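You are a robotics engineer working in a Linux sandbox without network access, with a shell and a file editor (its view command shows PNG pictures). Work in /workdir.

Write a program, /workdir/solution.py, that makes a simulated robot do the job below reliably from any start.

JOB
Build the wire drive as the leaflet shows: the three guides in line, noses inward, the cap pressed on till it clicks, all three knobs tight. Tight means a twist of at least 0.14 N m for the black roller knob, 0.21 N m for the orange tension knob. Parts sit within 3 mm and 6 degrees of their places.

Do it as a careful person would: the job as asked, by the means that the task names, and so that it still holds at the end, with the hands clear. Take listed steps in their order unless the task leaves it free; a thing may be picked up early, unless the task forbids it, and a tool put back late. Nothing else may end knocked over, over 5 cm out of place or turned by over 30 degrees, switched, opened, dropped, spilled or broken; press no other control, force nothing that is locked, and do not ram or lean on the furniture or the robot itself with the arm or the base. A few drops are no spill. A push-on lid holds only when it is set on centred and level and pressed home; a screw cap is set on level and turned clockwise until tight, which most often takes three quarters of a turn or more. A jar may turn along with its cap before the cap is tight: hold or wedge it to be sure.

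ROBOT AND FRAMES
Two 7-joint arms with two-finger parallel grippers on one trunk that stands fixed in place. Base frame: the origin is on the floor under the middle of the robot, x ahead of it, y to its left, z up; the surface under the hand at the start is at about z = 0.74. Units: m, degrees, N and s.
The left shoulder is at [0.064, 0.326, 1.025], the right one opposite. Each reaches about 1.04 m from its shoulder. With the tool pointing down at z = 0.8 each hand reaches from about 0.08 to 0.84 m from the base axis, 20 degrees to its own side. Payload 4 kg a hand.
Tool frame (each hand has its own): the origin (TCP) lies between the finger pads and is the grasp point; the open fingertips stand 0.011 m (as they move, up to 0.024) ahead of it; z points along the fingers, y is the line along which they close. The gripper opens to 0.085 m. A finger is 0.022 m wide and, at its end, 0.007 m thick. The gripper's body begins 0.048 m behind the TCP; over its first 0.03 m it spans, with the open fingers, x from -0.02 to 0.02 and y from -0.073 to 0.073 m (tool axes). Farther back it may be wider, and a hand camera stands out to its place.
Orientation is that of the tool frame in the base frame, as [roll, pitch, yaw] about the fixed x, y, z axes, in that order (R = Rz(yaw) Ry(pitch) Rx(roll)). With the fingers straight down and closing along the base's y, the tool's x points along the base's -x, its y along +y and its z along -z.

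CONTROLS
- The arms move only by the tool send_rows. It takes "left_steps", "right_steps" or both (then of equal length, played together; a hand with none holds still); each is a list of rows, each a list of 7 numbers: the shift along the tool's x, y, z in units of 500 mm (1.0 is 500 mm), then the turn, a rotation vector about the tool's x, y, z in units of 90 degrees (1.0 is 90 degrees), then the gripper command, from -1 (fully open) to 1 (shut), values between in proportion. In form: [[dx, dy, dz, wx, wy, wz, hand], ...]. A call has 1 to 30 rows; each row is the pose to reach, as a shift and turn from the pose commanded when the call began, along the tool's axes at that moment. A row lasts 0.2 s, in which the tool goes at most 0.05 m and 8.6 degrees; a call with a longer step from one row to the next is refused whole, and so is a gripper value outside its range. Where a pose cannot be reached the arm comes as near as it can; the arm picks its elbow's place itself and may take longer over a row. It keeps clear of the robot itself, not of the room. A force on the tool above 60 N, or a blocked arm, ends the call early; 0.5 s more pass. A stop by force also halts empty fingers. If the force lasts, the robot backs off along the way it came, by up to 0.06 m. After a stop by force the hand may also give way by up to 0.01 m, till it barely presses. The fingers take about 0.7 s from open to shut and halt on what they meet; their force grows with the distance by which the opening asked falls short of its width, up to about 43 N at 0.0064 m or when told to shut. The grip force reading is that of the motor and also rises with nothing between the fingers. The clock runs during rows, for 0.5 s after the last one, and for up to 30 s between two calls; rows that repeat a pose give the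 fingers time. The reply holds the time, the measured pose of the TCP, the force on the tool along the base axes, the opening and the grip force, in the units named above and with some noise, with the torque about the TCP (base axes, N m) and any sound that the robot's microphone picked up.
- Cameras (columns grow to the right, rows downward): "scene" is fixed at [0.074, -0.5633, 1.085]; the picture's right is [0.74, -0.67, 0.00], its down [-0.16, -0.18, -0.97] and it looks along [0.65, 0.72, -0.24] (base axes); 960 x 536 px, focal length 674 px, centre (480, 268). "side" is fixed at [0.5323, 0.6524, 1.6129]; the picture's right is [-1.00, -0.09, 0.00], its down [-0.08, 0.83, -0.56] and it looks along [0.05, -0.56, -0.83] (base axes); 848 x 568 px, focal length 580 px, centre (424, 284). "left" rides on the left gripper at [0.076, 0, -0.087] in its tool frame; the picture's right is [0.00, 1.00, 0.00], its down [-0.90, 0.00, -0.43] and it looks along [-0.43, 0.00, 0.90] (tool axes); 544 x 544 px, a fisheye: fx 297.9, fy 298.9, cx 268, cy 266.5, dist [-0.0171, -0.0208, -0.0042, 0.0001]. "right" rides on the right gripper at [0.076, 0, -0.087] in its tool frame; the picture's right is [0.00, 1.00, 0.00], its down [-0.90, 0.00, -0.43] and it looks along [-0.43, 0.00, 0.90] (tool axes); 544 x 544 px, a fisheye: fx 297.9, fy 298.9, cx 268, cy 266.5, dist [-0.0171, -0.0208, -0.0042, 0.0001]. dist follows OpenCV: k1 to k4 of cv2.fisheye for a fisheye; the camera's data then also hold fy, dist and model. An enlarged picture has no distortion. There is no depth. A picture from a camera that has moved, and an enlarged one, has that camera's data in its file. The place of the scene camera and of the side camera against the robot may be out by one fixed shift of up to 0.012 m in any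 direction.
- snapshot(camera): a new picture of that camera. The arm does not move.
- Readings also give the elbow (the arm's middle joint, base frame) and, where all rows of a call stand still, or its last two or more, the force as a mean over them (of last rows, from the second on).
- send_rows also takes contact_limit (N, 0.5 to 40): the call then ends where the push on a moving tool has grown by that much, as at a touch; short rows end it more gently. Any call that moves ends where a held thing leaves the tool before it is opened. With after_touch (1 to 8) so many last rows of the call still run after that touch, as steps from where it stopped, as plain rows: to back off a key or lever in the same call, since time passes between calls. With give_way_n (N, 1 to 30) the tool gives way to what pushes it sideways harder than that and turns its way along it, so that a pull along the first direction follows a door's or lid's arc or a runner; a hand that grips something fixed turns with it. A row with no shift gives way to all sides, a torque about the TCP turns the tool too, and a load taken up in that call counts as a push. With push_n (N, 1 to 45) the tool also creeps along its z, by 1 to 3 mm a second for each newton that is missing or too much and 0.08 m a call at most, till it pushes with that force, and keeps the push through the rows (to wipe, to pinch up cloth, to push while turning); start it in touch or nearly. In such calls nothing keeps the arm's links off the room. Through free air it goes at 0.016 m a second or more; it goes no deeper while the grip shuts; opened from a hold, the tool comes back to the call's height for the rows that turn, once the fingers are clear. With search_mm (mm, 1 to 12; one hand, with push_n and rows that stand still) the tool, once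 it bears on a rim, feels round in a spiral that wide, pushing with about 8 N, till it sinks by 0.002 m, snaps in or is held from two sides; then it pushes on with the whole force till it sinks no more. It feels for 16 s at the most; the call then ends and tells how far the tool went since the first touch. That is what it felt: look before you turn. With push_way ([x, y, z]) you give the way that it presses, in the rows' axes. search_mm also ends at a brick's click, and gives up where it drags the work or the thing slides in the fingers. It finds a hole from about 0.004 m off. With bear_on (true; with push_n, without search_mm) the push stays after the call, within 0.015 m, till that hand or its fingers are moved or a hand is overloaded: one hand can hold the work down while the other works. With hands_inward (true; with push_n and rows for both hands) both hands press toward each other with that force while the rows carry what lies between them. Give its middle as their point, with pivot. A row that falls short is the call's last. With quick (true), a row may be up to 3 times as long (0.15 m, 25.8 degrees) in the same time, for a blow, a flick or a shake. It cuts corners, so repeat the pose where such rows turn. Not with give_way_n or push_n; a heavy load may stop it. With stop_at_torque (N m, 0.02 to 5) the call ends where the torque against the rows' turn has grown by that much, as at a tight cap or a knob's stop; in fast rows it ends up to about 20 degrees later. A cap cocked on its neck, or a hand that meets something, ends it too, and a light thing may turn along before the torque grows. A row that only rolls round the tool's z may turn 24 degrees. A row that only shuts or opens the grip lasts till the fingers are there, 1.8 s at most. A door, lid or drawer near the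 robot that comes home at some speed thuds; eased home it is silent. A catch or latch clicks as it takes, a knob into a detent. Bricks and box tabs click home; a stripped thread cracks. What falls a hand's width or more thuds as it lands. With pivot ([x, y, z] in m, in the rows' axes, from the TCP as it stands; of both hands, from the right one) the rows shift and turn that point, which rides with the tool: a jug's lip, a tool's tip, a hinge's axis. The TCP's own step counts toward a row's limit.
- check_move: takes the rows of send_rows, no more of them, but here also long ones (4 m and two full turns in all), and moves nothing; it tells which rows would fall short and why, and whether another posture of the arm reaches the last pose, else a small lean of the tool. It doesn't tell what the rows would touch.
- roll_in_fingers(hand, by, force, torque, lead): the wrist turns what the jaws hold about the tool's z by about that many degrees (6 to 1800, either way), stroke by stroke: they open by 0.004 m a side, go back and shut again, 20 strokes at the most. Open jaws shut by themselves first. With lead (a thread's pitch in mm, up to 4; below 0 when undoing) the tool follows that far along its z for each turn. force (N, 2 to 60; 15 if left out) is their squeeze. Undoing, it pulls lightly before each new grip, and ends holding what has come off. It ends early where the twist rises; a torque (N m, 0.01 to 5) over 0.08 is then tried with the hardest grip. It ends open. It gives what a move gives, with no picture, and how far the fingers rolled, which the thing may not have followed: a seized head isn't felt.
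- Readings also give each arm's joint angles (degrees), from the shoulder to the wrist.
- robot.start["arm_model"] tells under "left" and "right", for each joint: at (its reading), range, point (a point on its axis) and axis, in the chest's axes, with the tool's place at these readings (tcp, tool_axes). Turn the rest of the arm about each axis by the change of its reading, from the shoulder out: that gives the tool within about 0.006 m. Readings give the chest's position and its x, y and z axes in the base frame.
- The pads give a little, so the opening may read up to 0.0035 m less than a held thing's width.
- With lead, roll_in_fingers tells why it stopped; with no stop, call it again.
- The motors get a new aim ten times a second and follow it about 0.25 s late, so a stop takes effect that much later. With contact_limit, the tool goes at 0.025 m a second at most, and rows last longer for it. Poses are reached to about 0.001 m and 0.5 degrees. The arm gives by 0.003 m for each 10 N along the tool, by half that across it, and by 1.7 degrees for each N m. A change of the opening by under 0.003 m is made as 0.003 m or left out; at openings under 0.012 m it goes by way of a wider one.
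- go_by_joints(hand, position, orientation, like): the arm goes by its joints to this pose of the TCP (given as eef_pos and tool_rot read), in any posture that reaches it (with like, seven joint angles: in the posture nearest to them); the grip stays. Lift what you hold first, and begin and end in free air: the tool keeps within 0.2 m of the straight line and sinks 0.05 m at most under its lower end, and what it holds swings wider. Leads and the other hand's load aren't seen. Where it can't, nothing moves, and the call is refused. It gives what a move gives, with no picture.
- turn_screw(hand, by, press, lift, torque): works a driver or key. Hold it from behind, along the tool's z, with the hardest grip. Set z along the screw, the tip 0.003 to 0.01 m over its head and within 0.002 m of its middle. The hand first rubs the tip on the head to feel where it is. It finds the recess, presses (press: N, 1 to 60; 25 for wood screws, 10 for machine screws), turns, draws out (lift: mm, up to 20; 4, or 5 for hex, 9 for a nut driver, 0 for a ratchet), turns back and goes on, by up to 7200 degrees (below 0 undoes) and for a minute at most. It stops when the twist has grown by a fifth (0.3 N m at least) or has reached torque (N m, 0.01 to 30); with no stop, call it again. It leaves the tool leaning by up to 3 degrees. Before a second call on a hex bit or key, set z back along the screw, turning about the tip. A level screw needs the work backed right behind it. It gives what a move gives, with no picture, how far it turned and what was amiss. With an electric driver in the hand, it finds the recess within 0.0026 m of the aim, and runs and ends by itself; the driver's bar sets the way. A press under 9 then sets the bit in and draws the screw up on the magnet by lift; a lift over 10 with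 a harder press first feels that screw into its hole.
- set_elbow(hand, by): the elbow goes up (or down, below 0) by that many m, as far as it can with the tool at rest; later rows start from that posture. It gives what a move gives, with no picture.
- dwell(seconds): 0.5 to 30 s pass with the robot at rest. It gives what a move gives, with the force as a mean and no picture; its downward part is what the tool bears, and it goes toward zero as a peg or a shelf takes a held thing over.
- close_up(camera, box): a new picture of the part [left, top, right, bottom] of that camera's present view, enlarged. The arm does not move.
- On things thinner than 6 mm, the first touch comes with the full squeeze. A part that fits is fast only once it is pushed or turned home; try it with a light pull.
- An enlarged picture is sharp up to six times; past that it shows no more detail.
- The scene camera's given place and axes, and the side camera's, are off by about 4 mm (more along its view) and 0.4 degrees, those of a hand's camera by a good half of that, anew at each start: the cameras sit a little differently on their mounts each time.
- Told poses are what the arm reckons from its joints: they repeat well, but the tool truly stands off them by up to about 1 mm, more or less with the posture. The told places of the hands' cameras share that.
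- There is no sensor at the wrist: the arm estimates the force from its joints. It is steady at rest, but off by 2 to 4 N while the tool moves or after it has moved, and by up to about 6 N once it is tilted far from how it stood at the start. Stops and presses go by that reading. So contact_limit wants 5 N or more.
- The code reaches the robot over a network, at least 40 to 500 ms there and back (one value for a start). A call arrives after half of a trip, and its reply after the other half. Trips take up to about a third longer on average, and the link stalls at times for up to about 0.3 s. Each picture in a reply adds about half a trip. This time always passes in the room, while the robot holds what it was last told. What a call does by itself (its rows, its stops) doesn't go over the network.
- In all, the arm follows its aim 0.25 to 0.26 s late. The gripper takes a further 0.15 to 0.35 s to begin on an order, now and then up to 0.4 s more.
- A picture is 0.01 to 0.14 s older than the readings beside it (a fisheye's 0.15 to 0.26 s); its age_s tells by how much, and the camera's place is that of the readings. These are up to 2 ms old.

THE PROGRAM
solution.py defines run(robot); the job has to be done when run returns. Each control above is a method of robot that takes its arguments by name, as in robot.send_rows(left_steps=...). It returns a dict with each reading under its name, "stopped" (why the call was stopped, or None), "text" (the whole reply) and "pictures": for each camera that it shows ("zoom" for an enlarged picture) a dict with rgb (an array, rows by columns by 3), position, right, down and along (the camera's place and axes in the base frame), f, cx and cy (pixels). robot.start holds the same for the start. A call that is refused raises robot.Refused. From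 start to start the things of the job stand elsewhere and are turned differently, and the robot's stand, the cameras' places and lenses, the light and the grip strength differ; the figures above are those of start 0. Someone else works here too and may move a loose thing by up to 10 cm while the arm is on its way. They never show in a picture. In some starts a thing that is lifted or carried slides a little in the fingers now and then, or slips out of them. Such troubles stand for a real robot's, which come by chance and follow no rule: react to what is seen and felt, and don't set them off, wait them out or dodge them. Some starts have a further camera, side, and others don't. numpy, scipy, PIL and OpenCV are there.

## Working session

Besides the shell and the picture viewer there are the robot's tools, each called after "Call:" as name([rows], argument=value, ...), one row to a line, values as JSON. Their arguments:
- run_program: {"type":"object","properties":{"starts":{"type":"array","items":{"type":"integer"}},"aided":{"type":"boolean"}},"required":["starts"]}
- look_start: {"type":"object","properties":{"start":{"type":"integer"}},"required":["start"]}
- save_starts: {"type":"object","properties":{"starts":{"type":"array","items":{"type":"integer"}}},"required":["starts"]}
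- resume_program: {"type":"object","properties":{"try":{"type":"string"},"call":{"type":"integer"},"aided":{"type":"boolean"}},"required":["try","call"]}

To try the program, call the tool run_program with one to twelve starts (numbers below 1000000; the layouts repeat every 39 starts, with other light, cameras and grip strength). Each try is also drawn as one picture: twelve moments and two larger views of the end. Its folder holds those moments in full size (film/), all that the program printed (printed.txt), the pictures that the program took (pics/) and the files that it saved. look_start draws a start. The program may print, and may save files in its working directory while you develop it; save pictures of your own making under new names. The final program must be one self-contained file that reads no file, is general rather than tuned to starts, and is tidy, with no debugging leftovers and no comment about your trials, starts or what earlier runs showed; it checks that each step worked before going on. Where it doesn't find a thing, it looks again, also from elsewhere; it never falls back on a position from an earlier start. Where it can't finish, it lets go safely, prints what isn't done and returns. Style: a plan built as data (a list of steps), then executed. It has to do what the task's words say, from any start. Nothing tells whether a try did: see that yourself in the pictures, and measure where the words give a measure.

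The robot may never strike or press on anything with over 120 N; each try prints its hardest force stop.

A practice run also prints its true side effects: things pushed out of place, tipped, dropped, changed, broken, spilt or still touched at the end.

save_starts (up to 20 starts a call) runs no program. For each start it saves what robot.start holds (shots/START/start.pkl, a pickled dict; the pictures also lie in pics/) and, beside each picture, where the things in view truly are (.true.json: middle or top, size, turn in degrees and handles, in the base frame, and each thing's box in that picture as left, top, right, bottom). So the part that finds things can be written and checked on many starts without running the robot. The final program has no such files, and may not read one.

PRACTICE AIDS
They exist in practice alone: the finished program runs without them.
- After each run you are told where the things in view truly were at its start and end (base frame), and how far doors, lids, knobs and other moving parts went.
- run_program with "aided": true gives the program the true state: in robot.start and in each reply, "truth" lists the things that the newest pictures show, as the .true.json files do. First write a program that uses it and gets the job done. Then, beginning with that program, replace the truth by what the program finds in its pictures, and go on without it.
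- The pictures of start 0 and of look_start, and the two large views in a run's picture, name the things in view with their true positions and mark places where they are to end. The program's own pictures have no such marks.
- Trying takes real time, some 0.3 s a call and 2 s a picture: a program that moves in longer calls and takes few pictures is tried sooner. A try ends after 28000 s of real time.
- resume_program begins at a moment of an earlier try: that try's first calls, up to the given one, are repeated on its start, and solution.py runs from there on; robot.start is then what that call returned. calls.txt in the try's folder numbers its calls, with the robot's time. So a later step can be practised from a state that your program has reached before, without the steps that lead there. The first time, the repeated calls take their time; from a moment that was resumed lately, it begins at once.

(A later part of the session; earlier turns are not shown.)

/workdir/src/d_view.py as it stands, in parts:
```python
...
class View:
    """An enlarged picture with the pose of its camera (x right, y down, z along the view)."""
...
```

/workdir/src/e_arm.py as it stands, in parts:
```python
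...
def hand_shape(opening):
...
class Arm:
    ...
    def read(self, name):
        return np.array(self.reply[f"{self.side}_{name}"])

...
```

Call:
run_program(starts=[0,1,2,4,5,6,8,9,13,14,17,18], aided=true)

```text
start 0: the program ran to its end; ended at 75 s after 82 calls; force stops 0; side effects: none; picture: runs/012_start0/film.png
truly, at the start (base frame, m): wire drive base middle [0.666, -0.014, 0.798], turned -94.0 degrees; brass pinion middle [0.51, 0.032, 0.745], turned -146.0 degrees; white centre guide middle [0.775, 0.318, 0.755], turned 168.0 degrees; black drive gear middle [0.541, 0.387, 0.751], turned 64.0 degrees; grooved feed roller middle [0.693, 0.194, 0.746], turned -167.0 degrees; geared pressure roller middle [0.526, -0.102, 0.751], turned 46.0 degrees; black drive gear middle [0.795, 0.182, 0.751], turned 169.0 degrees; grooved feed roller middle [0.893, 0.295, 0.746], turned 134.0 degrees; geared pressure roller middle [0.84, -0.114, 0.751], turned -112.0 degrees; blue inlet guide middle [0.501, 0.085, 0.756], turned 28.0 degrees; brass outlet guide middle [0.452, 0.139, 0.756], turned 155.0 degrees; red pressure bridge middle [0.603, 0.158, 0.75], turned 50.0 degrees; yellow shaft cap middle [0.728, 0.335, 0.748], turned -28.0 degrees; black roller knob middle [0.558, 0.271, 0.751], turned 37.0 degrees; black roller knob middle [0.695, 0.464, 0.751], turned 161.0 degrees; orange tension knob middle [0.521, -0.233, 0.757], turned -10.0 degrees
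truly, at the end (base frame, m): wire drive base middle [0.666, -0.014, 0.798], turned -94.0 degrees; brass pinion middle [0.51, 0.032, 0.745], turned -146.0 degrees; white centre guide middle [0.775, 0.318, 0.755], turned 168.0 degrees; black drive gear middle [0.541, 0.387, 0.751], turned 64.0 degrees; grooved feed roller middle [0.693, 0.194, 0.746], turned -167.0 degrees; geared pressure roller middle [0.526, -0.102, 0.751], turned 46.0 degrees; black drive gear middle [0.795, 0.182, 0.751], turned 169.0 degrees; grooved feed roller middle [0.893, 0.295, 0.746], turned 134.0 degrees; geared pressure roller middle [0.84, -0.114, 0.751], turned -112.0 degrees; blue inlet guide middle [0.501, 0.085, 0.756], turned 28.0 degrees; brass outlet guide middle [0.452, 0.139, 0.756], turned 155.0 degrees; red pressure bridge middle [0.603, 0.158, 0.75], turned 50.0 degrees; yellow shaft cap middle [0.728, 0.335, 0.748], turned -28.0 degrees; black roller knob middle [0.558, 0.271, 0.751], turned 37.0 degrees; black roller knob middle [0.695, 0.464, 0.751], turned 161.0 degrees; orange tension knob middle [0.521, -0.233, 0.757], turned -10.0 degrees
[12] left [ 430.   460.1 1000.3] [ 0.8 14.6 26.1 99.5 -7.1 67.5  8.2]
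[19] left [ 708.5  458.3 1000.5] [ -7.4  57.   21.2  23.4 -18.  101.1   4.6]
[29] left [ 700.1  190.1 1000.6] [ 16.1  54.8  16.5  27.7 -13.3  98.4   4. ]
[41] left [ 430.7  190.4 1000. ] [33.2 14.6 16.1 98.8 -4.2 67.1  4.8]
[55] right [ 429.9 -320.3  999.6] [  2.5  11.2   1.7 102.9  -0.6  65.7   1.1]
[61] right [ 719.7 -319.3 1000.5] [ 1.5 55.8  3.3 25.2 -2.7 98.8  0.8]
[67] right [662.8 -57.8 999.8] [24.2 56.2  0.1 24.5  0.  99.   0.3]
[76] right [ 430.   -50.9 1000.3] [33.1 23.6 -5.6 85.2  2.4 71.5 -1.9]
real 62 cpu 1

start 1: the program ran to its end; ended at 92 s after 80 calls; force stops 0; side effects: none; picture: runs/012_start1/film.png
truly, at the start (base frame, m): wire drive base middle [0.59, 0.067, 0.798], turned -9.0 degrees; brass pinion middle [0.434, -0.009, 0.745], turned -13.0 degrees; white centre guide middle [0.51, 0.21, 0.755], turned -89.0 degrees; black drive gear middle [0.458, 0.211, 0.751], turned 54.0 degrees; grooved feed roller middle [0.659, 0.434, 0.746], turned 111.0 degrees; geared pressure roller middle [0.627, -0.061, 0.751], turned 49.0 degrees; black drive gear middle [0.8, 0.476, 0.751], turned -143.0 degrees; grooved feed roller middle [0.482, 0.408, 0.746], turned 145.0 degrees; geared pressure roller middle [0.648, -0.2, 0.751], turned -164.0 degrees; blue inlet guide middle [0.484, -0.089, 0.756], turned 118.0 degrees; brass outlet guide middle [0.533, -0.077, 0.756], turned 122.0 degrees; red pressure bridge middle [0.553, -0.183, 0.75], turned -126.0 degrees; yellow shaft cap middle [0.621, 0.569, 0.748], turned 2.0 degrees; black roller knob middle [0.607, 0.256, 0.751], turned -173.0 degrees; black roller knob middle [0.571, 0.184, 0.751], turned -81.0 degrees; orange tension knob middle [0.424, -0.115, 0.757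], turned 6.0 degrees
truly, at the end (base frame, m): wire drive base middle [0.59, 0.067, 0.798], turned -9.0 degrees; brass pinion middle [0.434, -0.009, 0.745], turned -13.0 degrees; white centre guide middle [0.51, 0.21, 0.755], turned -89.0 degrees; black drive gear middle [0.458, 0.211, 0.751], turned 54.0 degrees; grooved feed roller middle [0.659, 0.434, 0.746], turned 111.0 degrees; geared pressure roller middle [0.627, -0.061, 0.751], turned 49.0 degrees; black drive gear middle [0.8, 0.476, 0.751], turned -143.0 degrees; grooved feed roller middle [0.482, 0.408, 0.746], turned 145.0 degrees; geared pressure roller middle [0.648, -0.2, 0.751], turned -164.0 degrees; blue inlet guide middle [0.484, -0.089, 0.756], turned 118.0 degrees; brass outlet guide middle [0.533, -0.077, 0.756], turned 122.0 degrees; red pressure bridge middle [0.553, -0.183, 0.75], turned -126.0 degrees; yellow shaft cap middle [0.621, 0.569, 0.748], turned 2.0 degrees; black roller knob middle [0.607, 0.256, 0.751], turned -173.0 degrees; black roller knob middle [0.571, 0.184, 0.751], turned -81.0 degrees; orange tension knob middle [0.424, -0.115, 0.757], turned 6.0 degrees
[10] left [ 429.9  460.3 1000.7] [-3.5 14.1 20.6 99.6 -5.6 67.   6.5]
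[18] left [709.2 458.1 999.8] [ -8.   56.3  17.   24.7 -14.5  99.7   4. ]
[26] left [699.9 189.9 999.8] [ 15.1  54.7  12.6  27.7 -10.3  98.1   3.1]
[34] left [ 430.6  190.3 1000.4] [29.6 14.4 11.4 98.7 -2.9 67.   3.2]
[50] right [ 430.4 -320.1 1000.3] [ 25.8  12.   30.  103.2  -6.7  66.7   8. ]
[59] right [ 720.  -318.9 1000.2] [  6.3  56.   26.3  26.2 -22.   99.7   6.1]
[65] right [662.7 -56.8 999.8] [ 28.9  57.1  24.1  23.4 -20.2 101.2   4.9]
[73] right [ 429.5  -49.4 1000.5] [52.2 23.7 22.6 86.4 -9.4 71.6  8.8]
real 59 cpu 1

start 2: the program ran to its end; ended at 69 s after 82 calls; force stops 0; side effects: none; picture: runs/012_start2/film.png
truly, at the start (base frame, m): wire drive base middle [0.594, 0.091, 0.798], turned 77.0 degrees; brass pinion middle [0.571, 0.241, 0.745], turned 169.0 degrees; white centre guide middle [0.416, 0.127, 0.755], turned 93.0 degrees; black drive gear middle [0.418, 0.493, 0.751], turned 57.0 degrees; grooved feed roller middle [0.454, 0.408, 0.746], turned -130.0 degrees; geared pressure roller middle [0.605, -0.259, 0.751], turned -75.0 degrees; black drive gear middle [0.545, 0.4, 0.751], turned 53.0 degrees; grooved feed roller middle [0.748, 0.181, 0.746], turned 101.0 degrees; geared pressure roller middle [0.608, -0.074, 0.751], turned 143.0 degrees; blue inlet guide middle [0.603, -0.187, 0.756], turned -68.0 degrees; brass outlet guide middle [0.808, -0.189, 0.756], turned -28.0 degrees; red pressure bridge middle [0.424, 0.047, 0.75], turned -20.0 degrees; yellow shaft cap middle [0.416, 0.266, 0.748], turned -135.0 degrees; black roller knob middle [0.5, 0.479, 0.751], turned 80.0 degrees; black roller knob middle [0.718, 0.53, 0.751], turned 170.0 degrees; orange tension knob middle [0.71, -0.106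, 0.757], turned -153.0 degrees
truly, at the end (base frame, m): wire drive base middle [0.594, 0.091, 0.798], turned 77.0 degrees; brass pinion middle [0.571, 0.241, 0.745], turned 169.0 degrees; white centre guide middle [0.416, 0.127, 0.755], turned 93.0 degrees; black drive gear middle [0.418, 0.493, 0.751], turned 57.0 degrees; grooved feed roller middle [0.454, 0.408, 0.746], turned -130.0 degrees; geared pressure roller middle [0.605, -0.259, 0.751], turned -75.0 degrees; black drive gear middle [0.545, 0.4, 0.751], turned 53.0 degrees; grooved feed roller middle [0.748, 0.181, 0.746], turned 101.0 degrees; geared pressure roller middle [0.608, -0.074, 0.751], turned 143.0 degrees; blue inlet guide middle [0.603, -0.187, 0.756], turned -68.0 degrees; brass outlet guide middle [0.808, -0.189, 0.756], turned -28.0 degrees; red pressure bridge middle [0.424, 0.047, 0.75], turned -20.0 degrees; yellow shaft cap middle [0.416, 0.266, 0.748], turned -135.0 degrees; black roller knob middle [0.5, 0.479, 0.751], turned 80.0 degrees; black roller knob middle [0.718, 0.53, 0.751], turned 170.0 degrees; orange tension knob middle [0.71, -0.106, 0.757], turned -153.0 degrees
[12] left [429.9 460.2 999.7] [-25.5  14.4  -7.6  98.8   2.2  66.8  -2.2]
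[23] left [708.8 458.  999.4] [-12.8  57.3  -8.   22.8   6.6 100.3  -1.3]
[30] left [699.7 189.5 999.9] [ 10.   55.4 -10.3  26.9   8.3  98.2  -2. ]
[38] left [429.6 189.4 999.8] [  6.5  15.7 -18.4  97.9   5.5  67.2  -5.9]
[53] right [ 430.1 -320.3 1000. ] [  4.9  11.2   4.4 102.8  -0.9  65.9   1.2]
[61] right [ 719.3 -319.6  999.8] [ 2.  55.4  5.4 26.2 -4.4 98.2  1.5]
[69] right [ 662.3  -57.5 1000.3] [24.6 56.2  1.9 24.4 -1.6 99.2  0.6]
[76] right [430.1 -50.3 999.7] [34.7 23.6 -3.5 85.3  1.7 71.3 -1.6]
real 56 cpu 1

start 4: the program ran to its end; ended at 82 s after 80 calls; force stops 0; side effects: none; picture: runs/012_start4/film.png
truly, at the start (base frame, m): wire drive base middle [0.648, -0.066, 0.798], turned -177.0 degrees; brass pinion middle [0.428, -0.045, 0.745], turned 59.0 degrees; white centre guide middle [0.418, 0.22, 0.755], turned -138.0 degrees; black drive gear middle [0.696, 0.218, 0.751], turned -144.0 degrees; grooved feed roller middle [0.518, 0.26, 0.746], turned -75.0 degrees; geared pressure roller middle [0.419, -0.314, 0.751], turned -141.0 degrees; black drive gear middle [0.549, 0.378, 0.751], turned 28.0 degrees; grooved feed roller middle [0.613, 0.166, 0.746], turned -85.0 degrees; geared pressure roller middle [0.505, -0.119, 0.751], turned 93.0 degrees; blue inlet guide middle [0.655, -0.284, 0.756], turned 28.0 degrees; brass outlet guide middle [0.53, -0.214, 0.756], turned 33.0 degrees; red pressure bridge middle [0.526, -0.356, 0.75], turned 64.0 degrees; yellow shaft cap middle [0.385, 0.367, 0.748], turned -152.0 degrees; black roller knob middle [0.447, 0.289, 0.751], turned -147.0 degrees; black roller knob middle [0.71, 0.353, 0.751], turned 101.0 degrees; orange tension knob middle [0.588, -0.203, 0.757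], turned 92.0 degrees
truly, at the end (base frame, m): wire drive base middle [0.648, -0.066, 0.798], turned -177.0 degrees; brass pinion middle [0.428, -0.045, 0.745], turned 59.0 degrees; white centre guide middle [0.418, 0.22, 0.755], turned -138.0 degrees; black drive gear middle [0.696, 0.218, 0.751], turned -144.0 degrees; grooved feed roller middle [0.518, 0.26, 0.746], turned -75.0 degrees; geared pressure roller middle [0.419, -0.314, 0.751], turned -141.0 degrees; black drive gear middle [0.549, 0.378, 0.751], turned 28.0 degrees; grooved feed roller middle [0.613, 0.166, 0.746], turned -85.0 degrees; geared pressure roller middle [0.505, -0.119, 0.751], turned 93.0 degrees; blue inlet guide middle [0.655, -0.284, 0.756], turned 28.0 degrees; brass outlet guide middle [0.53, -0.214, 0.756], turned 33.0 degrees; red pressure bridge middle [0.526, -0.356, 0.75], turned 64.0 degrees; yellow shaft cap middle [0.385, 0.367, 0.748], turned -152.0 degrees; black roller knob middle [0.447, 0.289, 0.751], turned -147.0 degrees; black roller knob middle [0.71, 0.353, 0.751], turned 101.0 degrees; orange tension knob middle [0.588, -0.203, 0.757], turned 92.0 degrees
[12] left [ 430.5  459.4 1000. ] [ 6.7 15.2 33.3 99.8 -8.7 67.6  9.5]
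[21] left [ 709.1  457.7 1000.3] [ -6.3  56.9  26.4  24.1 -22.6 101.1   5.9]
[28] left [700.6 189.3 999.9] [ 16.9  55.1  21.3  27.7 -17.8  98.8   5.3]
[35] left [ 430.2  189.3 1000. ] [38.1 14.9 22.4 98.8 -6.1 67.5  6.7]
[48] right [ 429.7 -320.5 1000.6] [ -3.2  11.6  -5.1 102.3   0.9  66.3  -0.5]
[58] right [ 720.4 -320.6 1000.6] [ 0.3 56.3 -2.  24.3  1.6 99.3 -0.5]
[64] right [ 662.8  -57.7 1000. ] [23.1 56.9 -4.9 23.4  3.9 99.8 -0.9]
[70] right [ 430.6  -50.5 1000.1] [ 29.6  24.  -10.8  85.    4.6  71.5  -3.9]
real 64 cpu 1

start 5: the program ran to its end; ended at 61 s after 80 calls; force stops 0; side effects: none; picture: runs/012_start5/film.png
truly, at the start (base frame, m): wire drive base middle [0.598, 0.136, 0.798], turned 93.0 degrees; brass pinion middle [0.548, 0.453, 0.745], turned 173.0 degrees; white centre guide middle [0.597, 0.541, 0.755], turned 143.0 degrees; black drive gear middle [0.471, 0.151, 0.751], turned 126.0 degrees; grooved feed roller middle [0.433, 0.428, 0.746], turned 13.0 degrees; geared pressure roller middle [0.376, -0.165, 0.751], turned -171.0 degrees; black drive gear middle [0.502, 0.371, 0.751], turned -88.0 degrees; grooved feed roller middle [0.606, 0.34, 0.746], turned -175.0 degrees; geared pressure roller middle [0.544, -0.027, 0.751], turned 68.0 degrees; blue inlet guide middle [0.442, 0.043, 0.756], turned -17.0 degrees; brass outlet guide middle [0.4, 0.158, 0.756], turned 121.0 degrees; red pressure bridge middle [0.553, -0.14, 0.75], turned -6.0 degrees; yellow shaft cap middle [0.454, 0.301, 0.748], turned 120.0 degrees; black roller knob middle [0.723, 0.337, 0.751], turned 48.0 degrees; black roller knob middle [0.707, 0.173, 0.751], turned 138.0 degrees; orange tension knob middle [0.403, -0.063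, 0.757], turned -163.0 degrees
truly, at the end (base frame, m): wire drive base middle [0.598, 0.136, 0.798], turned 93.0 degrees; brass pinion middle [0.548, 0.453, 0.745], turned 173.0 degrees; white centre guide middle [0.597, 0.541, 0.755], turned 143.0 degrees; black drive gear middle [0.471, 0.151, 0.751], turned 126.0 degrees; grooved feed roller middle [0.433, 0.428, 0.746], turned 13.0 degrees; geared pressure roller middle [0.376, -0.165, 0.751], turned -171.0 degrees; black drive gear middle [0.502, 0.371, 0.751], turned -88.0 degrees; grooved feed roller middle [0.606, 0.34, 0.746], turned -175.0 degrees; geared pressure roller middle [0.544, -0.027, 0.751], turned 68.0 degrees; blue inlet guide middle [0.442, 0.043, 0.756], turned -17.0 degrees; brass outlet guide middle [0.4, 0.158, 0.756], turned 121.0 degrees; red pressure bridge middle [0.553, -0.14, 0.75], turned -6.0 degrees; yellow shaft cap middle [0.454, 0.301, 0.748], turned 120.0 degrees; black roller knob middle [0.723, 0.337, 0.751], turned 48.0 degrees; black roller knob middle [0.707, 0.173, 0.751], turned 138.0 degrees; orange tension knob middle [0.403, -0.063, 0.757], turned -163.0 degrees
[9] left [ 430.1  460.4 1000. ] [-1.4 14.2 23.1 99.8 -6.1 66.9  7. ]
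[20] left [709.5 457.3 999.7] [ -7.6  56.8  19.   23.8 -16.  100.5   4. ]
[29] left [ 699.7  190.9 1000.1] [ 15.5  54.6  14.4  28.1 -11.7  98.1   3.7]
[36] left [429.9 190.  999.9] [31.4 14.6 14.  98.6 -4.  67.4  4.4]
[52] right [ 430.1 -320.6 1000.4] [ 29.   11.9  34.  103.7  -7.5  66.3   9. ]
[58] right [ 720.2 -319.1 1000.6] [  6.4  56.9  28.7  24.4 -24.1 101.2   6. ]
[65] right [662.5 -57.8 999.9] [ 29.1  57.   25.7  24.  -21.9 101.1   6. ]
[71] right [431.  -50.  999.7] [ 54.   24.4  25.6  85.9 -10.8  72.4  10.3]
real 57 cpu 1

start 6: the program ran to its end; ended at 65 s after 80 calls; force stops 0; side effects: none; picture: runs/012_start6/film.png
truly, at the start (base frame, m): wire drive base middle [0.645, 0.135, 0.798], turned 13.0 degrees; brass pinion middle [0.433, 0.382, 0.745], turned 2.0 degrees; white centre guide middle [0.688, 0.532, 0.755], turned 43.0 degrees; black drive gear middle [0.677, 0.428, 0.751], turned -125.0 degrees; grooved feed roller middle [0.516, 0.47, 0.746], turned -134.0 degrees; geared pressure roller middle [0.39, 0.049, 0.751], turned -95.0 degrees; black drive gear middle [0.455, 0.276, 0.751], turned -106.0 degrees; grooved feed roller middle [0.742, 0.603, 0.746], turned 81.0 degrees; geared pressure roller middle [0.547, -0.157, 0.751], turned -165.0 degrees; blue inlet guide middle [0.465, -0.089, 0.756], turned 64.0 degrees; brass outlet guide middle [0.529, -0.236, 0.756], turned 113.0 degrees; red pressure bridge middle [0.385, 0.175, 0.75], turned 4.0 degrees; yellow shaft cap middle [0.563, 0.336, 0.748], turned 95.0 degrees; black roller knob middle [0.636, 0.362, 0.751], turned -168.0 degrees; black roller knob middle [0.637, 0.271, 0.751], turned -138.0 degrees; orange tension knob middle [0.392,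 -0.09, 0.757], turned 158.0 degrees
truly, at the end (base frame, m): wire drive base middle [0.645, 0.135, 0.798], turned 13.0 degrees; brass pinion middle [0.433, 0.382, 0.745], turned 2.0 degrees; white centre guide middle [0.688, 0.532, 0.755], turned 43.0 degrees; black drive gear middle [0.677, 0.428, 0.751], turned -125.0 degrees; grooved feed roller middle [0.516, 0.47, 0.746], turned -134.0 degrees; geared pressure roller middle [0.39, 0.049, 0.751], turned -95.0 degrees; black drive gear middle [0.455, 0.276, 0.751], turned -106.0 degrees; grooved feed roller middle [0.742, 0.603, 0.746], turned 81.0 degrees; geared pressure roller middle [0.547, -0.157, 0.751], turned -165.0 degrees; blue inlet guide middle [0.465, -0.089, 0.756], turned 64.0 degrees; brass outlet guide middle [0.529, -0.236, 0.756], turned 113.0 degrees; red pressure bridge middle [0.385, 0.175, 0.75], turned 4.0 degrees; yellow shaft cap middle [0.563, 0.336, 0.748], turned 95.0 degrees; black roller knob middle [0.636, 0.362, 0.751], turned -168.0 degrees; black roller knob middle [0.637, 0.271, 0.751], turned -138.0 degrees; orange tension knob middle [0.392, -0.09, 0.757], turned 158.0 degrees
[11] left [ 430.7  460.2 1000.1] [-28.   15.  -11.   98.2   3.2  67.4  -3.3]
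[23] left [708.6 458.1 999.7] [-12.8  57.   -8.6  23.4   7.5  99.9  -1.7]
[34] left [700.2 189.4 999.9] [  9.8  55.2 -11.   27.4   9.   97.7  -2.6]
[39] left [ 430.3  190.8 1000. ] [  5.   15.9 -19.7  97.7   5.5  67.4  -5.1]
[53] right [ 429.4 -320.8 1000.2] [ 19.1  11.3  21.7 103.4  -4.7  66.1   5.9]
[61] right [ 720.  -320.4  999.6] [  4.4  56.3  18.5  24.8 -15.5 100.    4.1]
[66] right [662.9 -57.6 999.9] [ 26.9  56.6  13.8  23.8 -11.7 100.2   3.3]
[71] right [431.  -50.  999.9] [45.2 23.6 12.4 85.5 -5.1 71.7  5.1]
real 56 cpu 1

start 8: the program ran to its end; ended at 76 s after 80 calls; force stops 0; side effects: none; picture: runs/012_start8/film.png
truly, at the start (base frame, m): wire drive base middle [0.566, 0.041, 0.798], turned 158.0 degrees; brass pinion middle [0.483, 0.388, 0.745], turned -148.0 degrees; white centre guide middle [0.438, 0.293, 0.755], turned -1.0 degrees; black drive gear middle [0.734, 0.149, 0.751], turned -164.0 degrees; grooved feed roller middle [0.634, 0.469, 0.746], turned -117.0 degrees; geared pressure roller middle [0.509, -0.102, 0.751], turned -68.0 degrees; black drive gear middle [0.714, 0.366, 0.751], turned -52.0 degrees; grooved feed roller middle [0.648, 0.218, 0.746], turned 34.0 degrees; geared pressure roller middle [0.573, -0.205, 0.751], turned 86.0 degrees; blue inlet guide middle [0.514, -0.32, 0.756], turned -45.0 degrees; brass outlet guide middle [0.714, -0.203, 0.756], turned 83.0 degrees; red pressure bridge middle [0.726, 0.066, 0.75], turned -87.0 degrees; yellow shaft cap middle [0.819, 0.422, 0.748], turned 8.0 degrees; black roller knob middle [0.491, 0.439, 0.751], turned -96.0 degrees; black roller knob middle [0.841, 0.32, 0.751], turned -37.0 degrees; orange tension knob middle [0.717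, -0.073, 0.757], turned 48.0 degrees
truly, at the end (base frame, m): wire drive base middle [0.566, 0.041, 0.798], turned 158.0 degrees; brass pinion middle [0.483, 0.388, 0.745], turned -148.0 degrees; white centre guide middle [0.438, 0.293, 0.755], turned -1.0 degrees; black drive gear middle [0.734, 0.149, 0.751], turned -164.0 degrees; grooved feed roller middle [0.634, 0.469, 0.746], turned -117.0 degrees; geared pressure roller middle [0.509, -0.102, 0.751], turned -68.0 degrees; black drive gear middle [0.714, 0.366, 0.751], turned -52.0 degrees; grooved feed roller middle [0.648, 0.218, 0.746], turned 34.0 degrees; geared pressure roller middle [0.573, -0.205, 0.751], turned 86.0 degrees; blue inlet guide middle [0.514, -0.32, 0.756], turned -45.0 degrees; brass outlet guide middle [0.714, -0.203, 0.756], turned 83.0 degrees; red pressure bridge middle [0.726, 0.066, 0.75], turned -87.0 degrees; yellow shaft cap middle [0.819, 0.422, 0.748], turned 8.0 degrees; black roller knob middle [0.491, 0.439, 0.751], turned -96.0 degrees; black roller knob middle [0.841, 0.32, 0.751], turned -37.0 degrees; orange tension knob middle [0.717, -0.073, 0.757], turned 48.0 degrees
[10] left [ 429.3  459.7 1000.4] [-1.1 14.2 23.1 99.8 -5.8 67.   6.2]
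[20] left [708.7 458.5 999.6] [ -7.7  56.6  19.1  24.2 -16.2 100.3   4.2]
[28] left [ 700.2  189.1 1000.5] [ 15.4  54.6  14.4  28.1 -12.   97.9   3.7]
[40] left [429.5 189.6 999.6] [31.5 14.4 13.7 98.9 -3.5 66.9  3.9]
[55] right [ 430.2 -320.4 1000.1] [ -5.7  11.6  -8.4 102.4   1.8  65.9  -1.7]
[63] right [ 719.4 -320.9  999.8] [-0.2 56.4 -4.6 24.5  3.8 99.3 -0.6]
[70] right [ 662.6  -56.9 1000. ] [22.9 56.8 -7.  23.6  5.9 99.6 -1.3]
[76] right [ 430.6  -48.9 1000.4] [ 26.8  24.5 -15.6  84.8   7.1  71.6  -6. ]
real 58 cpu 1

start 9: the program ran to its end; ended at 73 s after 84 calls; force stops 0; side effects: none; picture: runs/012_start9/film.png
truly, at the start (base frame, m): wire drive base middle [0.628, -0.112, 0.798], turned -85.0 degrees; brass pinion middle [0.627, 0.249, 0.745], turned 174.0 degrees; white centre guide middle [0.578, 0.367, 0.755], turned 28.0 degrees; black drive gear middle [0.639, 0.076, 0.751], turned -85.0 degrees; grooved feed roller middle [0.508, 0.443, 0.746], turned -140.0 degrees; geared pressure roller middle [0.534, 0.04, 0.751], turned -28.0 degrees; black drive gear middle [0.745, 0.527, 0.751], turned -45.0 degrees; grooved feed roller middle [0.517, 0.298, 0.746], turned -80.0 degrees; geared pressure roller middle [0.477, -0.339, 0.751], turned -81.0 degrees; blue inlet guide middle [0.781, -0.194, 0.756], turned 84.0 degrees; brass outlet guide middle [0.547, -0.312, 0.756], turned 30.0 degrees; red pressure bridge middle [0.455, 0.205, 0.75], turned -24.0 degrees; yellow shaft cap middle [0.476, 0.086, 0.748], turned 30.0 degrees; black roller knob middle [0.595, 0.171, 0.751], turned 97.0 degrees; black roller knob middle [0.464, 0.373, 0.751], turned 136.0 degrees; orange tension knob middle [0.636, -0.269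, 0.757], turned 46.0 degrees
truly, at the end (base frame, m): wire drive base middle [0.628, -0.112, 0.798], turned -85.0 degrees; brass pinion middle [0.627, 0.249, 0.745], turned 174.0 degrees; white centre guide middle [0.578, 0.367, 0.755], turned 28.0 degrees; black drive gear middle [0.639, 0.076, 0.751], turned -85.0 degrees; grooved feed roller middle [0.508, 0.443, 0.746], turned -140.0 degrees; geared pressure roller middle [0.534, 0.04, 0.751], turned -28.0 degrees; black drive gear middle [0.745, 0.527, 0.751], turned -45.0 degrees; grooved feed roller middle [0.517, 0.298, 0.746], turned -80.0 degrees; geared pressure roller middle [0.477, -0.339, 0.751], turned -81.0 degrees; blue inlet guide middle [0.781, -0.194, 0.756], turned 84.0 degrees; brass outlet guide middle [0.547, -0.312, 0.756], turned 30.0 degrees; red pressure bridge middle [0.455, 0.205, 0.75], turned -24.0 degrees; yellow shaft cap middle [0.476, 0.086, 0.748], turned 30.0 degrees; black roller knob middle [0.595, 0.171, 0.751], turned 97.0 degrees; black roller knob middle [0.464, 0.373, 0.751], turned 136.0 degrees; orange tension knob middle [0.636, -0.269, 0.757], turned 46.0 degrees
[13] left [430.  461.1 999.4] [-22.   14.4  -2.7  98.8   0.4  66.9  -0.2]
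[25] left [709.6 458.  999.7] [-12.1  57.2  -4.2  22.6   3.4 100.3  -0.9]
[34] left [ 700.5  188.8 1001.2] [10.9 55.  -6.8 27.3  5.9 97.7 -1.5]
[42] left [ 430.5  189.9 1000.3] [ 10.9  15.4 -12.4  97.7   3.6  67.5  -3.7]
[56] right [ 429.9 -320.3  999.6] [ -9.7  12.  -13.4 102.3   3.   66.   -2.9]
[63] right [ 720.  -320.2 1000.3] [-1.2 56.4 -9.9 24.8  8.4 99.  -2.1]
[71] right [663.  -56.8 999.7] [ 22.1  57.3 -11.8  23.1  10.1  99.9  -2.4]
[78] right [430.7 -49.3 999.9] [ 22.9  25.2 -21.2  84.7   9.2  71.9  -8.2]
real 61 cpu 1

start 13: the program ran to its end; ended at 94 s after 83 calls; force stops 0; side effects: none; picture: runs/012_start13/film.png
truly, at the start (base frame, m): wire drive base middle [0.677, -0.164, 0.798], turned 85.0 degrees; brass pinion middle [0.664, 0.327, 0.745], turned 161.0 degrees; white centre guide middle [0.628, -0.031, 0.755], turned -140.0 degrees; black drive gear middle [0.633, 0.495, 0.751], turned 67.0 degrees; grooved feed roller middle [0.782, 0.189, 0.746], turned 139.0 degrees; geared pressure roller middle [0.788, -0.16, 0.751], turned 90.0 degrees; black drive gear middle [0.741, 0.42, 0.751], turned 110.0 degrees; grooved feed roller middle [0.713, 0.12, 0.746], turned 80.0 degrees; geared pressure roller middle [0.608, -0.388, 0.751], turned -114.0 degrees; blue inlet guide middle [0.71, 0.015, 0.756], turned -162.0 degrees; brass outlet guide middle [0.494, 0.159, 0.756], turned -28.0 degrees; red pressure bridge middle [0.509, 0.024, 0.75], turned 140.0 degrees; yellow shaft cap middle [0.679, 0.394, 0.748], turned -141.0 degrees; black roller knob middle [0.538, 0.108, 0.751], turned 25.0 degrees; black roller knob middle [0.731, 0.271, 0.751], turned 88.0 degrees; orange tension knob middle [0.518, -0.081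, 0.757], turned 97.0 degrees
truly, at the end (base frame, m): wire drive base middle [0.677, -0.164, 0.798], turned 85.0 degrees; brass pinion middle [0.664, 0.327, 0.745], turned 161.0 degrees; white centre guide middle [0.628, -0.031, 0.755], turned -140.0 degrees; black drive gear middle [0.633, 0.495, 0.751], turned 67.0 degrees; grooved feed roller middle [0.782, 0.189, 0.746], turned 139.0 degrees; geared pressure roller middle [0.788, -0.16, 0.751], turned 90.0 degrees; black drive gear middle [0.741, 0.42, 0.751], turned 110.0 degrees; grooved feed roller middle [0.713, 0.12, 0.746], turned 80.0 degrees; geared pressure roller middle [0.608, -0.388, 0.751], turned -114.0 degrees; blue inlet guide middle [0.71, 0.015, 0.756], turned -162.0 degrees; brass outlet guide middle [0.494, 0.159, 0.756], turned -28.0 degrees; red pressure bridge middle [0.509, 0.024, 0.75], turned 140.0 degrees; yellow shaft cap middle [0.679, 0.394, 0.748], turned -141.0 degrees; black roller knob middle [0.538, 0.108, 0.751], turned 25.0 degrees; black roller knob middle [0.731, 0.271, 0.751], turned 88.0 degrees; orange tension knob middle [0.518, -0.081, 0.757], turned 97.0 degrees
[11] left [429.6 460.3 999.7] [ 2.3 14.7 27.8 99.7 -7.3 67.4  8.2]
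[19] left [ 709.6  457.4 1000.2] [ -7.1  56.6  20.9  24.4 -17.5 100.2   4.5]
[29] left [ 700.   190.6 1000.1] [ 16.   54.3  16.2  29.  -13.1  97.4   4. ]
[39] left [ 431.   189.4 1000.5] [32.9 14.6 15.9 98.7 -4.5 67.2  5.1]
[54] right [ 430.5 -320.2  999.7] [  7.3  11.3   7.2 102.8  -1.4  66.    1.7]
[62] right [ 719.9 -320.5 1000. ] [ 2.4 56.   8.7 25.  -7.6 99.3  1.9]
[71] right [663.3 -57.6 999.8] [ 25.1  57.    5.1  22.8  -4.4 100.4   1.1]
[78] right [ 430.3  -49.6 1000.5] [38.5 23.2  2.1 85.6 -0.7 71.1  1. ]
real 57 cpu 1

start 14: the program ran to its end; ended at 77 s after 79 calls; force stops 0; side effects: none; picture: runs/012_start14/film.png
truly, at the start (base frame, m): wire drive base middle [0.572, 0.1, 0.798], turned -90.0 degrees; brass pinion middle [0.35, 0.115, 0.745], turned 69.0 degrees; white centre guide middle [0.663, 0.43, 0.755], turned -29.0 degrees; black drive gear middle [0.459, 0.192, 0.751], turned -34.0 degrees; grooved feed roller middle [0.491, 0.316, 0.746], turned -32.0 degrees; geared pressure roller middle [0.546, -0.069, 0.751], turned -170.0 degrees; black drive gear middle [0.424, 0.534, 0.751], turned 16.0 degrees; grooved feed roller middle [0.726, 0.034, 0.746], turned 149.0 degrees; geared pressure roller middle [0.435, 0.001, 0.751], turned -70.0 degrees; blue inlet guide middle [0.473, -0.175, 0.756], turned 139.0 degrees; brass outlet guide middle [0.454, -0.345, 0.756], turned -121.0 degrees; red pressure bridge middle [0.674, -0.056, 0.75], turned -98.0 degrees; yellow shaft cap middle [0.437, 0.123, 0.748], turned 84.0 degrees; black roller knob middle [0.461, 0.381, 0.751], turned -81.0 degrees; black roller knob middle [0.698, 0.14, 0.751], turned 73.0 degrees; orange tension knob middle [0.598, -0.23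, 0.757], turned 124.0 degrees
truly, at the end (base frame, m): wire drive base middle [0.572, 0.1, 0.798], turned -90.0 degrees; brass pinion middle [0.35, 0.115, 0.745], turned 69.0 degrees; white centre guide middle [0.663, 0.43, 0.755], turned -29.0 degrees; black drive gear middle [0.459, 0.192, 0.751], turned -34.0 degrees; grooved feed roller middle [0.491, 0.316, 0.746], turned -32.0 degrees; geared pressure roller middle [0.546, -0.069, 0.751], turned -170.0 degrees; black drive gear middle [0.424, 0.534, 0.751], turned 16.0 degrees; grooved feed roller middle [0.726, 0.034, 0.746], turned 149.0 degrees; geared pressure roller middle [0.435, 0.001, 0.751], turned -70.0 degrees; blue inlet guide middle [0.473, -0.175, 0.756], turned 139.0 degrees; brass outlet guide middle [0.454, -0.345, 0.756], turned -121.0 degrees; red pressure bridge middle [0.674, -0.056, 0.75], turned -98.0 degrees; yellow shaft cap middle [0.437, 0.123, 0.748], turned 84.0 degrees; black roller knob middle [0.461, 0.381, 0.751], turned -81.0 degrees; black roller knob middle [0.698, 0.14, 0.751], turned 73.0 degrees; orange tension knob middle [0.598, -0.23, 0.757], turned 124.0 degrees
[11] left [ 429.6  460.1 1000.2] [-17.1  13.9   3.   99.2  -0.6  66.7   0.8]
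[19] left [708.2 458.  999.4] [-10.8  56.7   2.2  23.6  -1.7  99.9   0.4]
[26] left [ 700.2  189.2 1000.2] [12.1 55.1 -1.  26.9  1.  98.1 -0.2]
[34] left [ 431.   189.4 1000.2] [15.6 15.1 -6.2 97.8  1.7 67.4 -1.7]
[51] right [ 430.2 -320.1  999.7] [ 26.   11.8  29.8 103.5  -6.2  66.3   7. ]
[59] right [ 720.3 -320.8 1000.3] [  5.9  56.5  25.8  25.  -21.5 100.5   5.7]
[64] right [ 662.1  -56.9 1000.4] [ 28.2  56.4  20.4  24.5 -17.4 100.2   4.6]
[70] right [430.7 -49.  999.6] [52.4 24.  22.9 86.2 -9.5 71.7  8.9]
real 61 cpu 1

start 17: the program ran to its end; ended at 67 s after 83 calls; force stops 0; side effects: none; picture: runs/012_start17/film.png
truly, at the start (base frame, m): wire drive base middle [0.665, 0.033, 0.798], turned -179.0 degrees; brass pinion middle [0.434, -0.056, 0.745], turned -1.0 degrees; white centre guide middle [0.847, 0.299, 0.755], turned 50.0 degrees; black drive gear middle [0.588, 0.552, 0.751], turned 123.0 degrees; grooved feed roller middle [0.529, 0.407, 0.746], turned 83.0 degrees; geared pressure roller middle [0.676, -0.114, 0.751], turned 104.0 degrees; black drive gear middle [0.455, 0.426, 0.751], turned 105.0 degrees; grooved feed roller middle [0.724, 0.369, 0.746], turned 165.0 degrees; geared pressure roller middle [0.705, -0.266, 0.751], turned 60.0 degrees; blue inlet guide middle [0.639, 0.173, 0.756], turned -33.0 degrees; brass outlet guide middle [0.454, 0.007, 0.756], turned 104.0 degrees; red pressure bridge middle [0.548, -0.159, 0.75], turned -17.0 degrees; yellow shaft cap middle [0.609, 0.417, 0.748], turned -108.0 degrees; black roller knob middle [0.5, 0.194, 0.751], turned 148.0 degrees; black roller knob middle [0.693, 0.208, 0.751], turned 21.0 degrees; orange tension knob middle [0.486, -0.045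, 0.757], turned 95.0 degrees
truly, at the end (base frame, m): wire drive base middle [0.665, 0.033, 0.798], turned -179.0 degrees; brass pinion middle [0.434, -0.056, 0.745], turned -1.0 degrees; white centre guide middle [0.847, 0.299, 0.755], turned 50.0 degrees; black drive gear middle [0.588, 0.552, 0.751], turned 123.0 degrees; grooved feed roller middle [0.529, 0.407, 0.746], turned 83.0 degrees; geared pressure roller middle [0.676, -0.114, 0.751], turned 104.0 degrees; black drive gear middle [0.455, 0.426, 0.751], turned 105.0 degrees; grooved feed roller middle [0.724, 0.369, 0.746], turned 165.0 degrees; geared pressure roller middle [0.705, -0.266, 0.751], turned 60.0 degrees; blue inlet guide middle [0.639, 0.173, 0.756], turned -33.0 degrees; brass outlet guide middle [0.454, 0.007, 0.756], turned 104.0 degrees; red pressure bridge middle [0.548, -0.159, 0.75], turned -17.0 degrees; yellow shaft cap middle [0.609, 0.417, 0.748], turned -108.0 degrees; black roller knob middle [0.5, 0.194, 0.751], turned 148.0 degrees; black roller knob middle [0.693, 0.208, 0.751], turned 21.0 degrees; orange tension knob middle [0.486, -0.045, 0.757], turned 95.0 degrees
[10] left [ 430.1  459.8 1000.1] [-31.1  14.9 -14.9  98.5   4.4  67.   -4.4]
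[21] left [708.9 457.6 999.8] [-13.8  57.4 -13.5  23.1  11.2 100.2  -2.9]
[30] left [ 699.6  190.1 1000.3] [  8.9  55.7 -15.3  26.8  12.5  98.4  -3.7]
[38] left [430.  189.8 999.7] [  1.6  16.6 -24.6  97.5   7.4  67.8  -7.5]
[54] right [ 430.4 -320.2 1000.1] [ 34.7  12.6  40.8 103.9  -8.8  66.5  10.6]
[62] right [ 720.1 -319.8  999.6] [  7.4  57.5  34.8  24.3 -29.3 102.1   7.3]
[68] right [ 662.8  -57.7 1000.1] [ 30.1  57.3  31.4  24.1 -26.7 101.6   6.7]
[76] right [ 429.9  -49.5 1000.2] [ 59.3  25.3  34.   86.2 -14.7  73.1  13.8]
real 56 cpu 1

start 18: the program ran to its end; ended at 85 s after 89 calls; force stops 0; side effects: none; picture: runs/012_start18/film.png
truly, at the start (base frame, m): wire drive base middle [0.588, 0.05, 0.798], turned -152.0 degrees; brass pinion middle [0.516, 0.484, 0.745], turned 119.0 degrees; white centre guide middle [0.59, 0.415, 0.755], turned 4.0 degrees; black drive gear middle [0.595, 0.521, 0.751], turned 39.0 degrees; grooved feed roller middle [0.643, 0.328, 0.746], turned -50.0 degrees; geared pressure roller middle [0.434, 0.145, 0.751], turned -91.0 degrees; black drive gear middle [0.779, 0.078, 0.751], turned -3.0 degrees; grooved feed roller middle [0.565, 0.311, 0.746], turned -76.0 degrees; geared pressure roller middle [0.546, -0.13, 0.751], turned 122.0 degrees; blue inlet guide middle [0.778, -0.278, 0.756], turned -173.0 degrees; brass outlet guide middle [0.682, -0.171, 0.756], turned 1.0 degrees; red pressure bridge middle [0.763, -0.143, 0.75], turned 104.0 degrees; yellow shaft cap middle [0.632, 0.191, 0.748], turned 25.0 degrees; black roller knob middle [0.565, 0.374, 0.751], turned -18.0 degrees; black roller knob middle [0.536, 0.43, 0.751], turned 103.0 degrees; orange tension knob middle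 [0.468, -0.122, 0.757], turned -95.0 degrees
truly, at the end (base frame, m): wire drive base middle [0.588, 0.05, 0.798], turned -152.0 degrees; brass pinion middle [0.516, 0.484, 0.745], turned 119.0 degrees; white centre guide middle [0.59, 0.415, 0.755], turned 4.0 degrees; black drive gear middle [0.595, 0.521, 0.751], turned 39.0 degrees; grooved feed roller middle [0.643, 0.328, 0.746], turned -50.0 degrees; geared pressure roller middle [0.434, 0.145, 0.751], turned -91.0 degrees; black drive gear middle [0.779, 0.078, 0.751], turned -3.0 degrees; grooved feed roller middle [0.565, 0.311, 0.746], turned -76.0 degrees; geared pressure roller middle [0.546, -0.13, 0.751], turned 122.0 degrees; blue inlet guide middle [0.778, -0.278, 0.756], turned -173.0 degrees; brass outlet guide middle [0.682, -0.171, 0.756], turned 1.0 degrees; red pressure bridge middle [0.763, -0.143, 0.75], turned 104.0 degrees; yellow shaft cap middle [0.632, 0.191, 0.748], turned 25.0 degrees; black roller knob middle [0.565, 0.374, 0.751], turned -18.0 degrees; black roller knob middle [0.536, 0.43, 0.751], turned 103.0 degrees; orange tension knob middle [0.468, -0.122, 0.757], turned -95.0 degrees
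[11] left [ 429.9  459.2 1000.4] [-29.6  14.8 -12.9  98.5   3.5  67.1  -3.6]
[22] left [ 709.3  457.9 1000.6] [-13.2  57.3 -10.2  22.7   8.6 100.3  -1.8]
[35] left [ 700.6  189.1 1001. ] [  9.3  56.  -14.4  25.9  12.1  98.9  -3.2]
[43] left [ 430.2  189.5 1000. ] [  4.6  16.2 -20.8  97.6   6.2  67.6  -6.5]
[57] right [ 430.2 -320.5 1000.2] [ -2.9  11.7  -5.  102.2   1.1  66.4  -0.7]
[67] right [ 719.5 -319.9  999. ] [ 0.4 56.4 -1.9 24.3  1.6 99.5 -0.2]
[75] right [663.  -58.  999.5] [ 23.4  57.1  -4.5  22.9   3.9 100.2  -1.1]
[83] right [430.  -49.2 999.7] [ 30.2  24.1 -10.5  85.    4.7  71.4  -4.5]
real 56 cpu 1
```

```bash
cd /workdir && cat > dev/lib.py <<'EOF'
import glob, pickle, sys, time
exec(''.join(open(f).read() for f in sorted(glob.glob('/workdir/src/*.py'))))
np.set_printoptions(precision=2, suppress=True, linewidth=200)
def mk(p, cam, tool, opening=85):
    v = View(p, cam); v.tool = tool; v.hand = (hand_shape(opening), tool); return v
def load(s):
    truth, out = pickle.load(open(glob.glob(f'/workdir/runs/012_start{s}/survey.pkl')[0], 'rb'))
    return truth, out
STARTS = [0, 1, 2, 4, 5, 6, 8, 9, 13, 14, 17, 18]
def tile(ims, n, path, size=None):
    if size: ims = [cv2.resize(i, (size, size), interpolation=cv2.INTER_AREA) for i in ims]
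    ims = list(ims)
    while len(ims) % n: ims.append(ims[0] * 0)
    cv2.imwrite(path, np.vstack([np.hstack(ims[i:i + n]) for i in range(0, len(ims), n)])[..., ::-1])
EOF
python3 - <<'EOF'
exec(open('/workdir/dev/lib.py').read())
ims=[]
for s in (0,13):
    ims+=[o[1]['rgb'] for o in load(s)[1]]
tile(ims,4,'/tmp/a.png',480)
EOF
```

```text
(no output)
```

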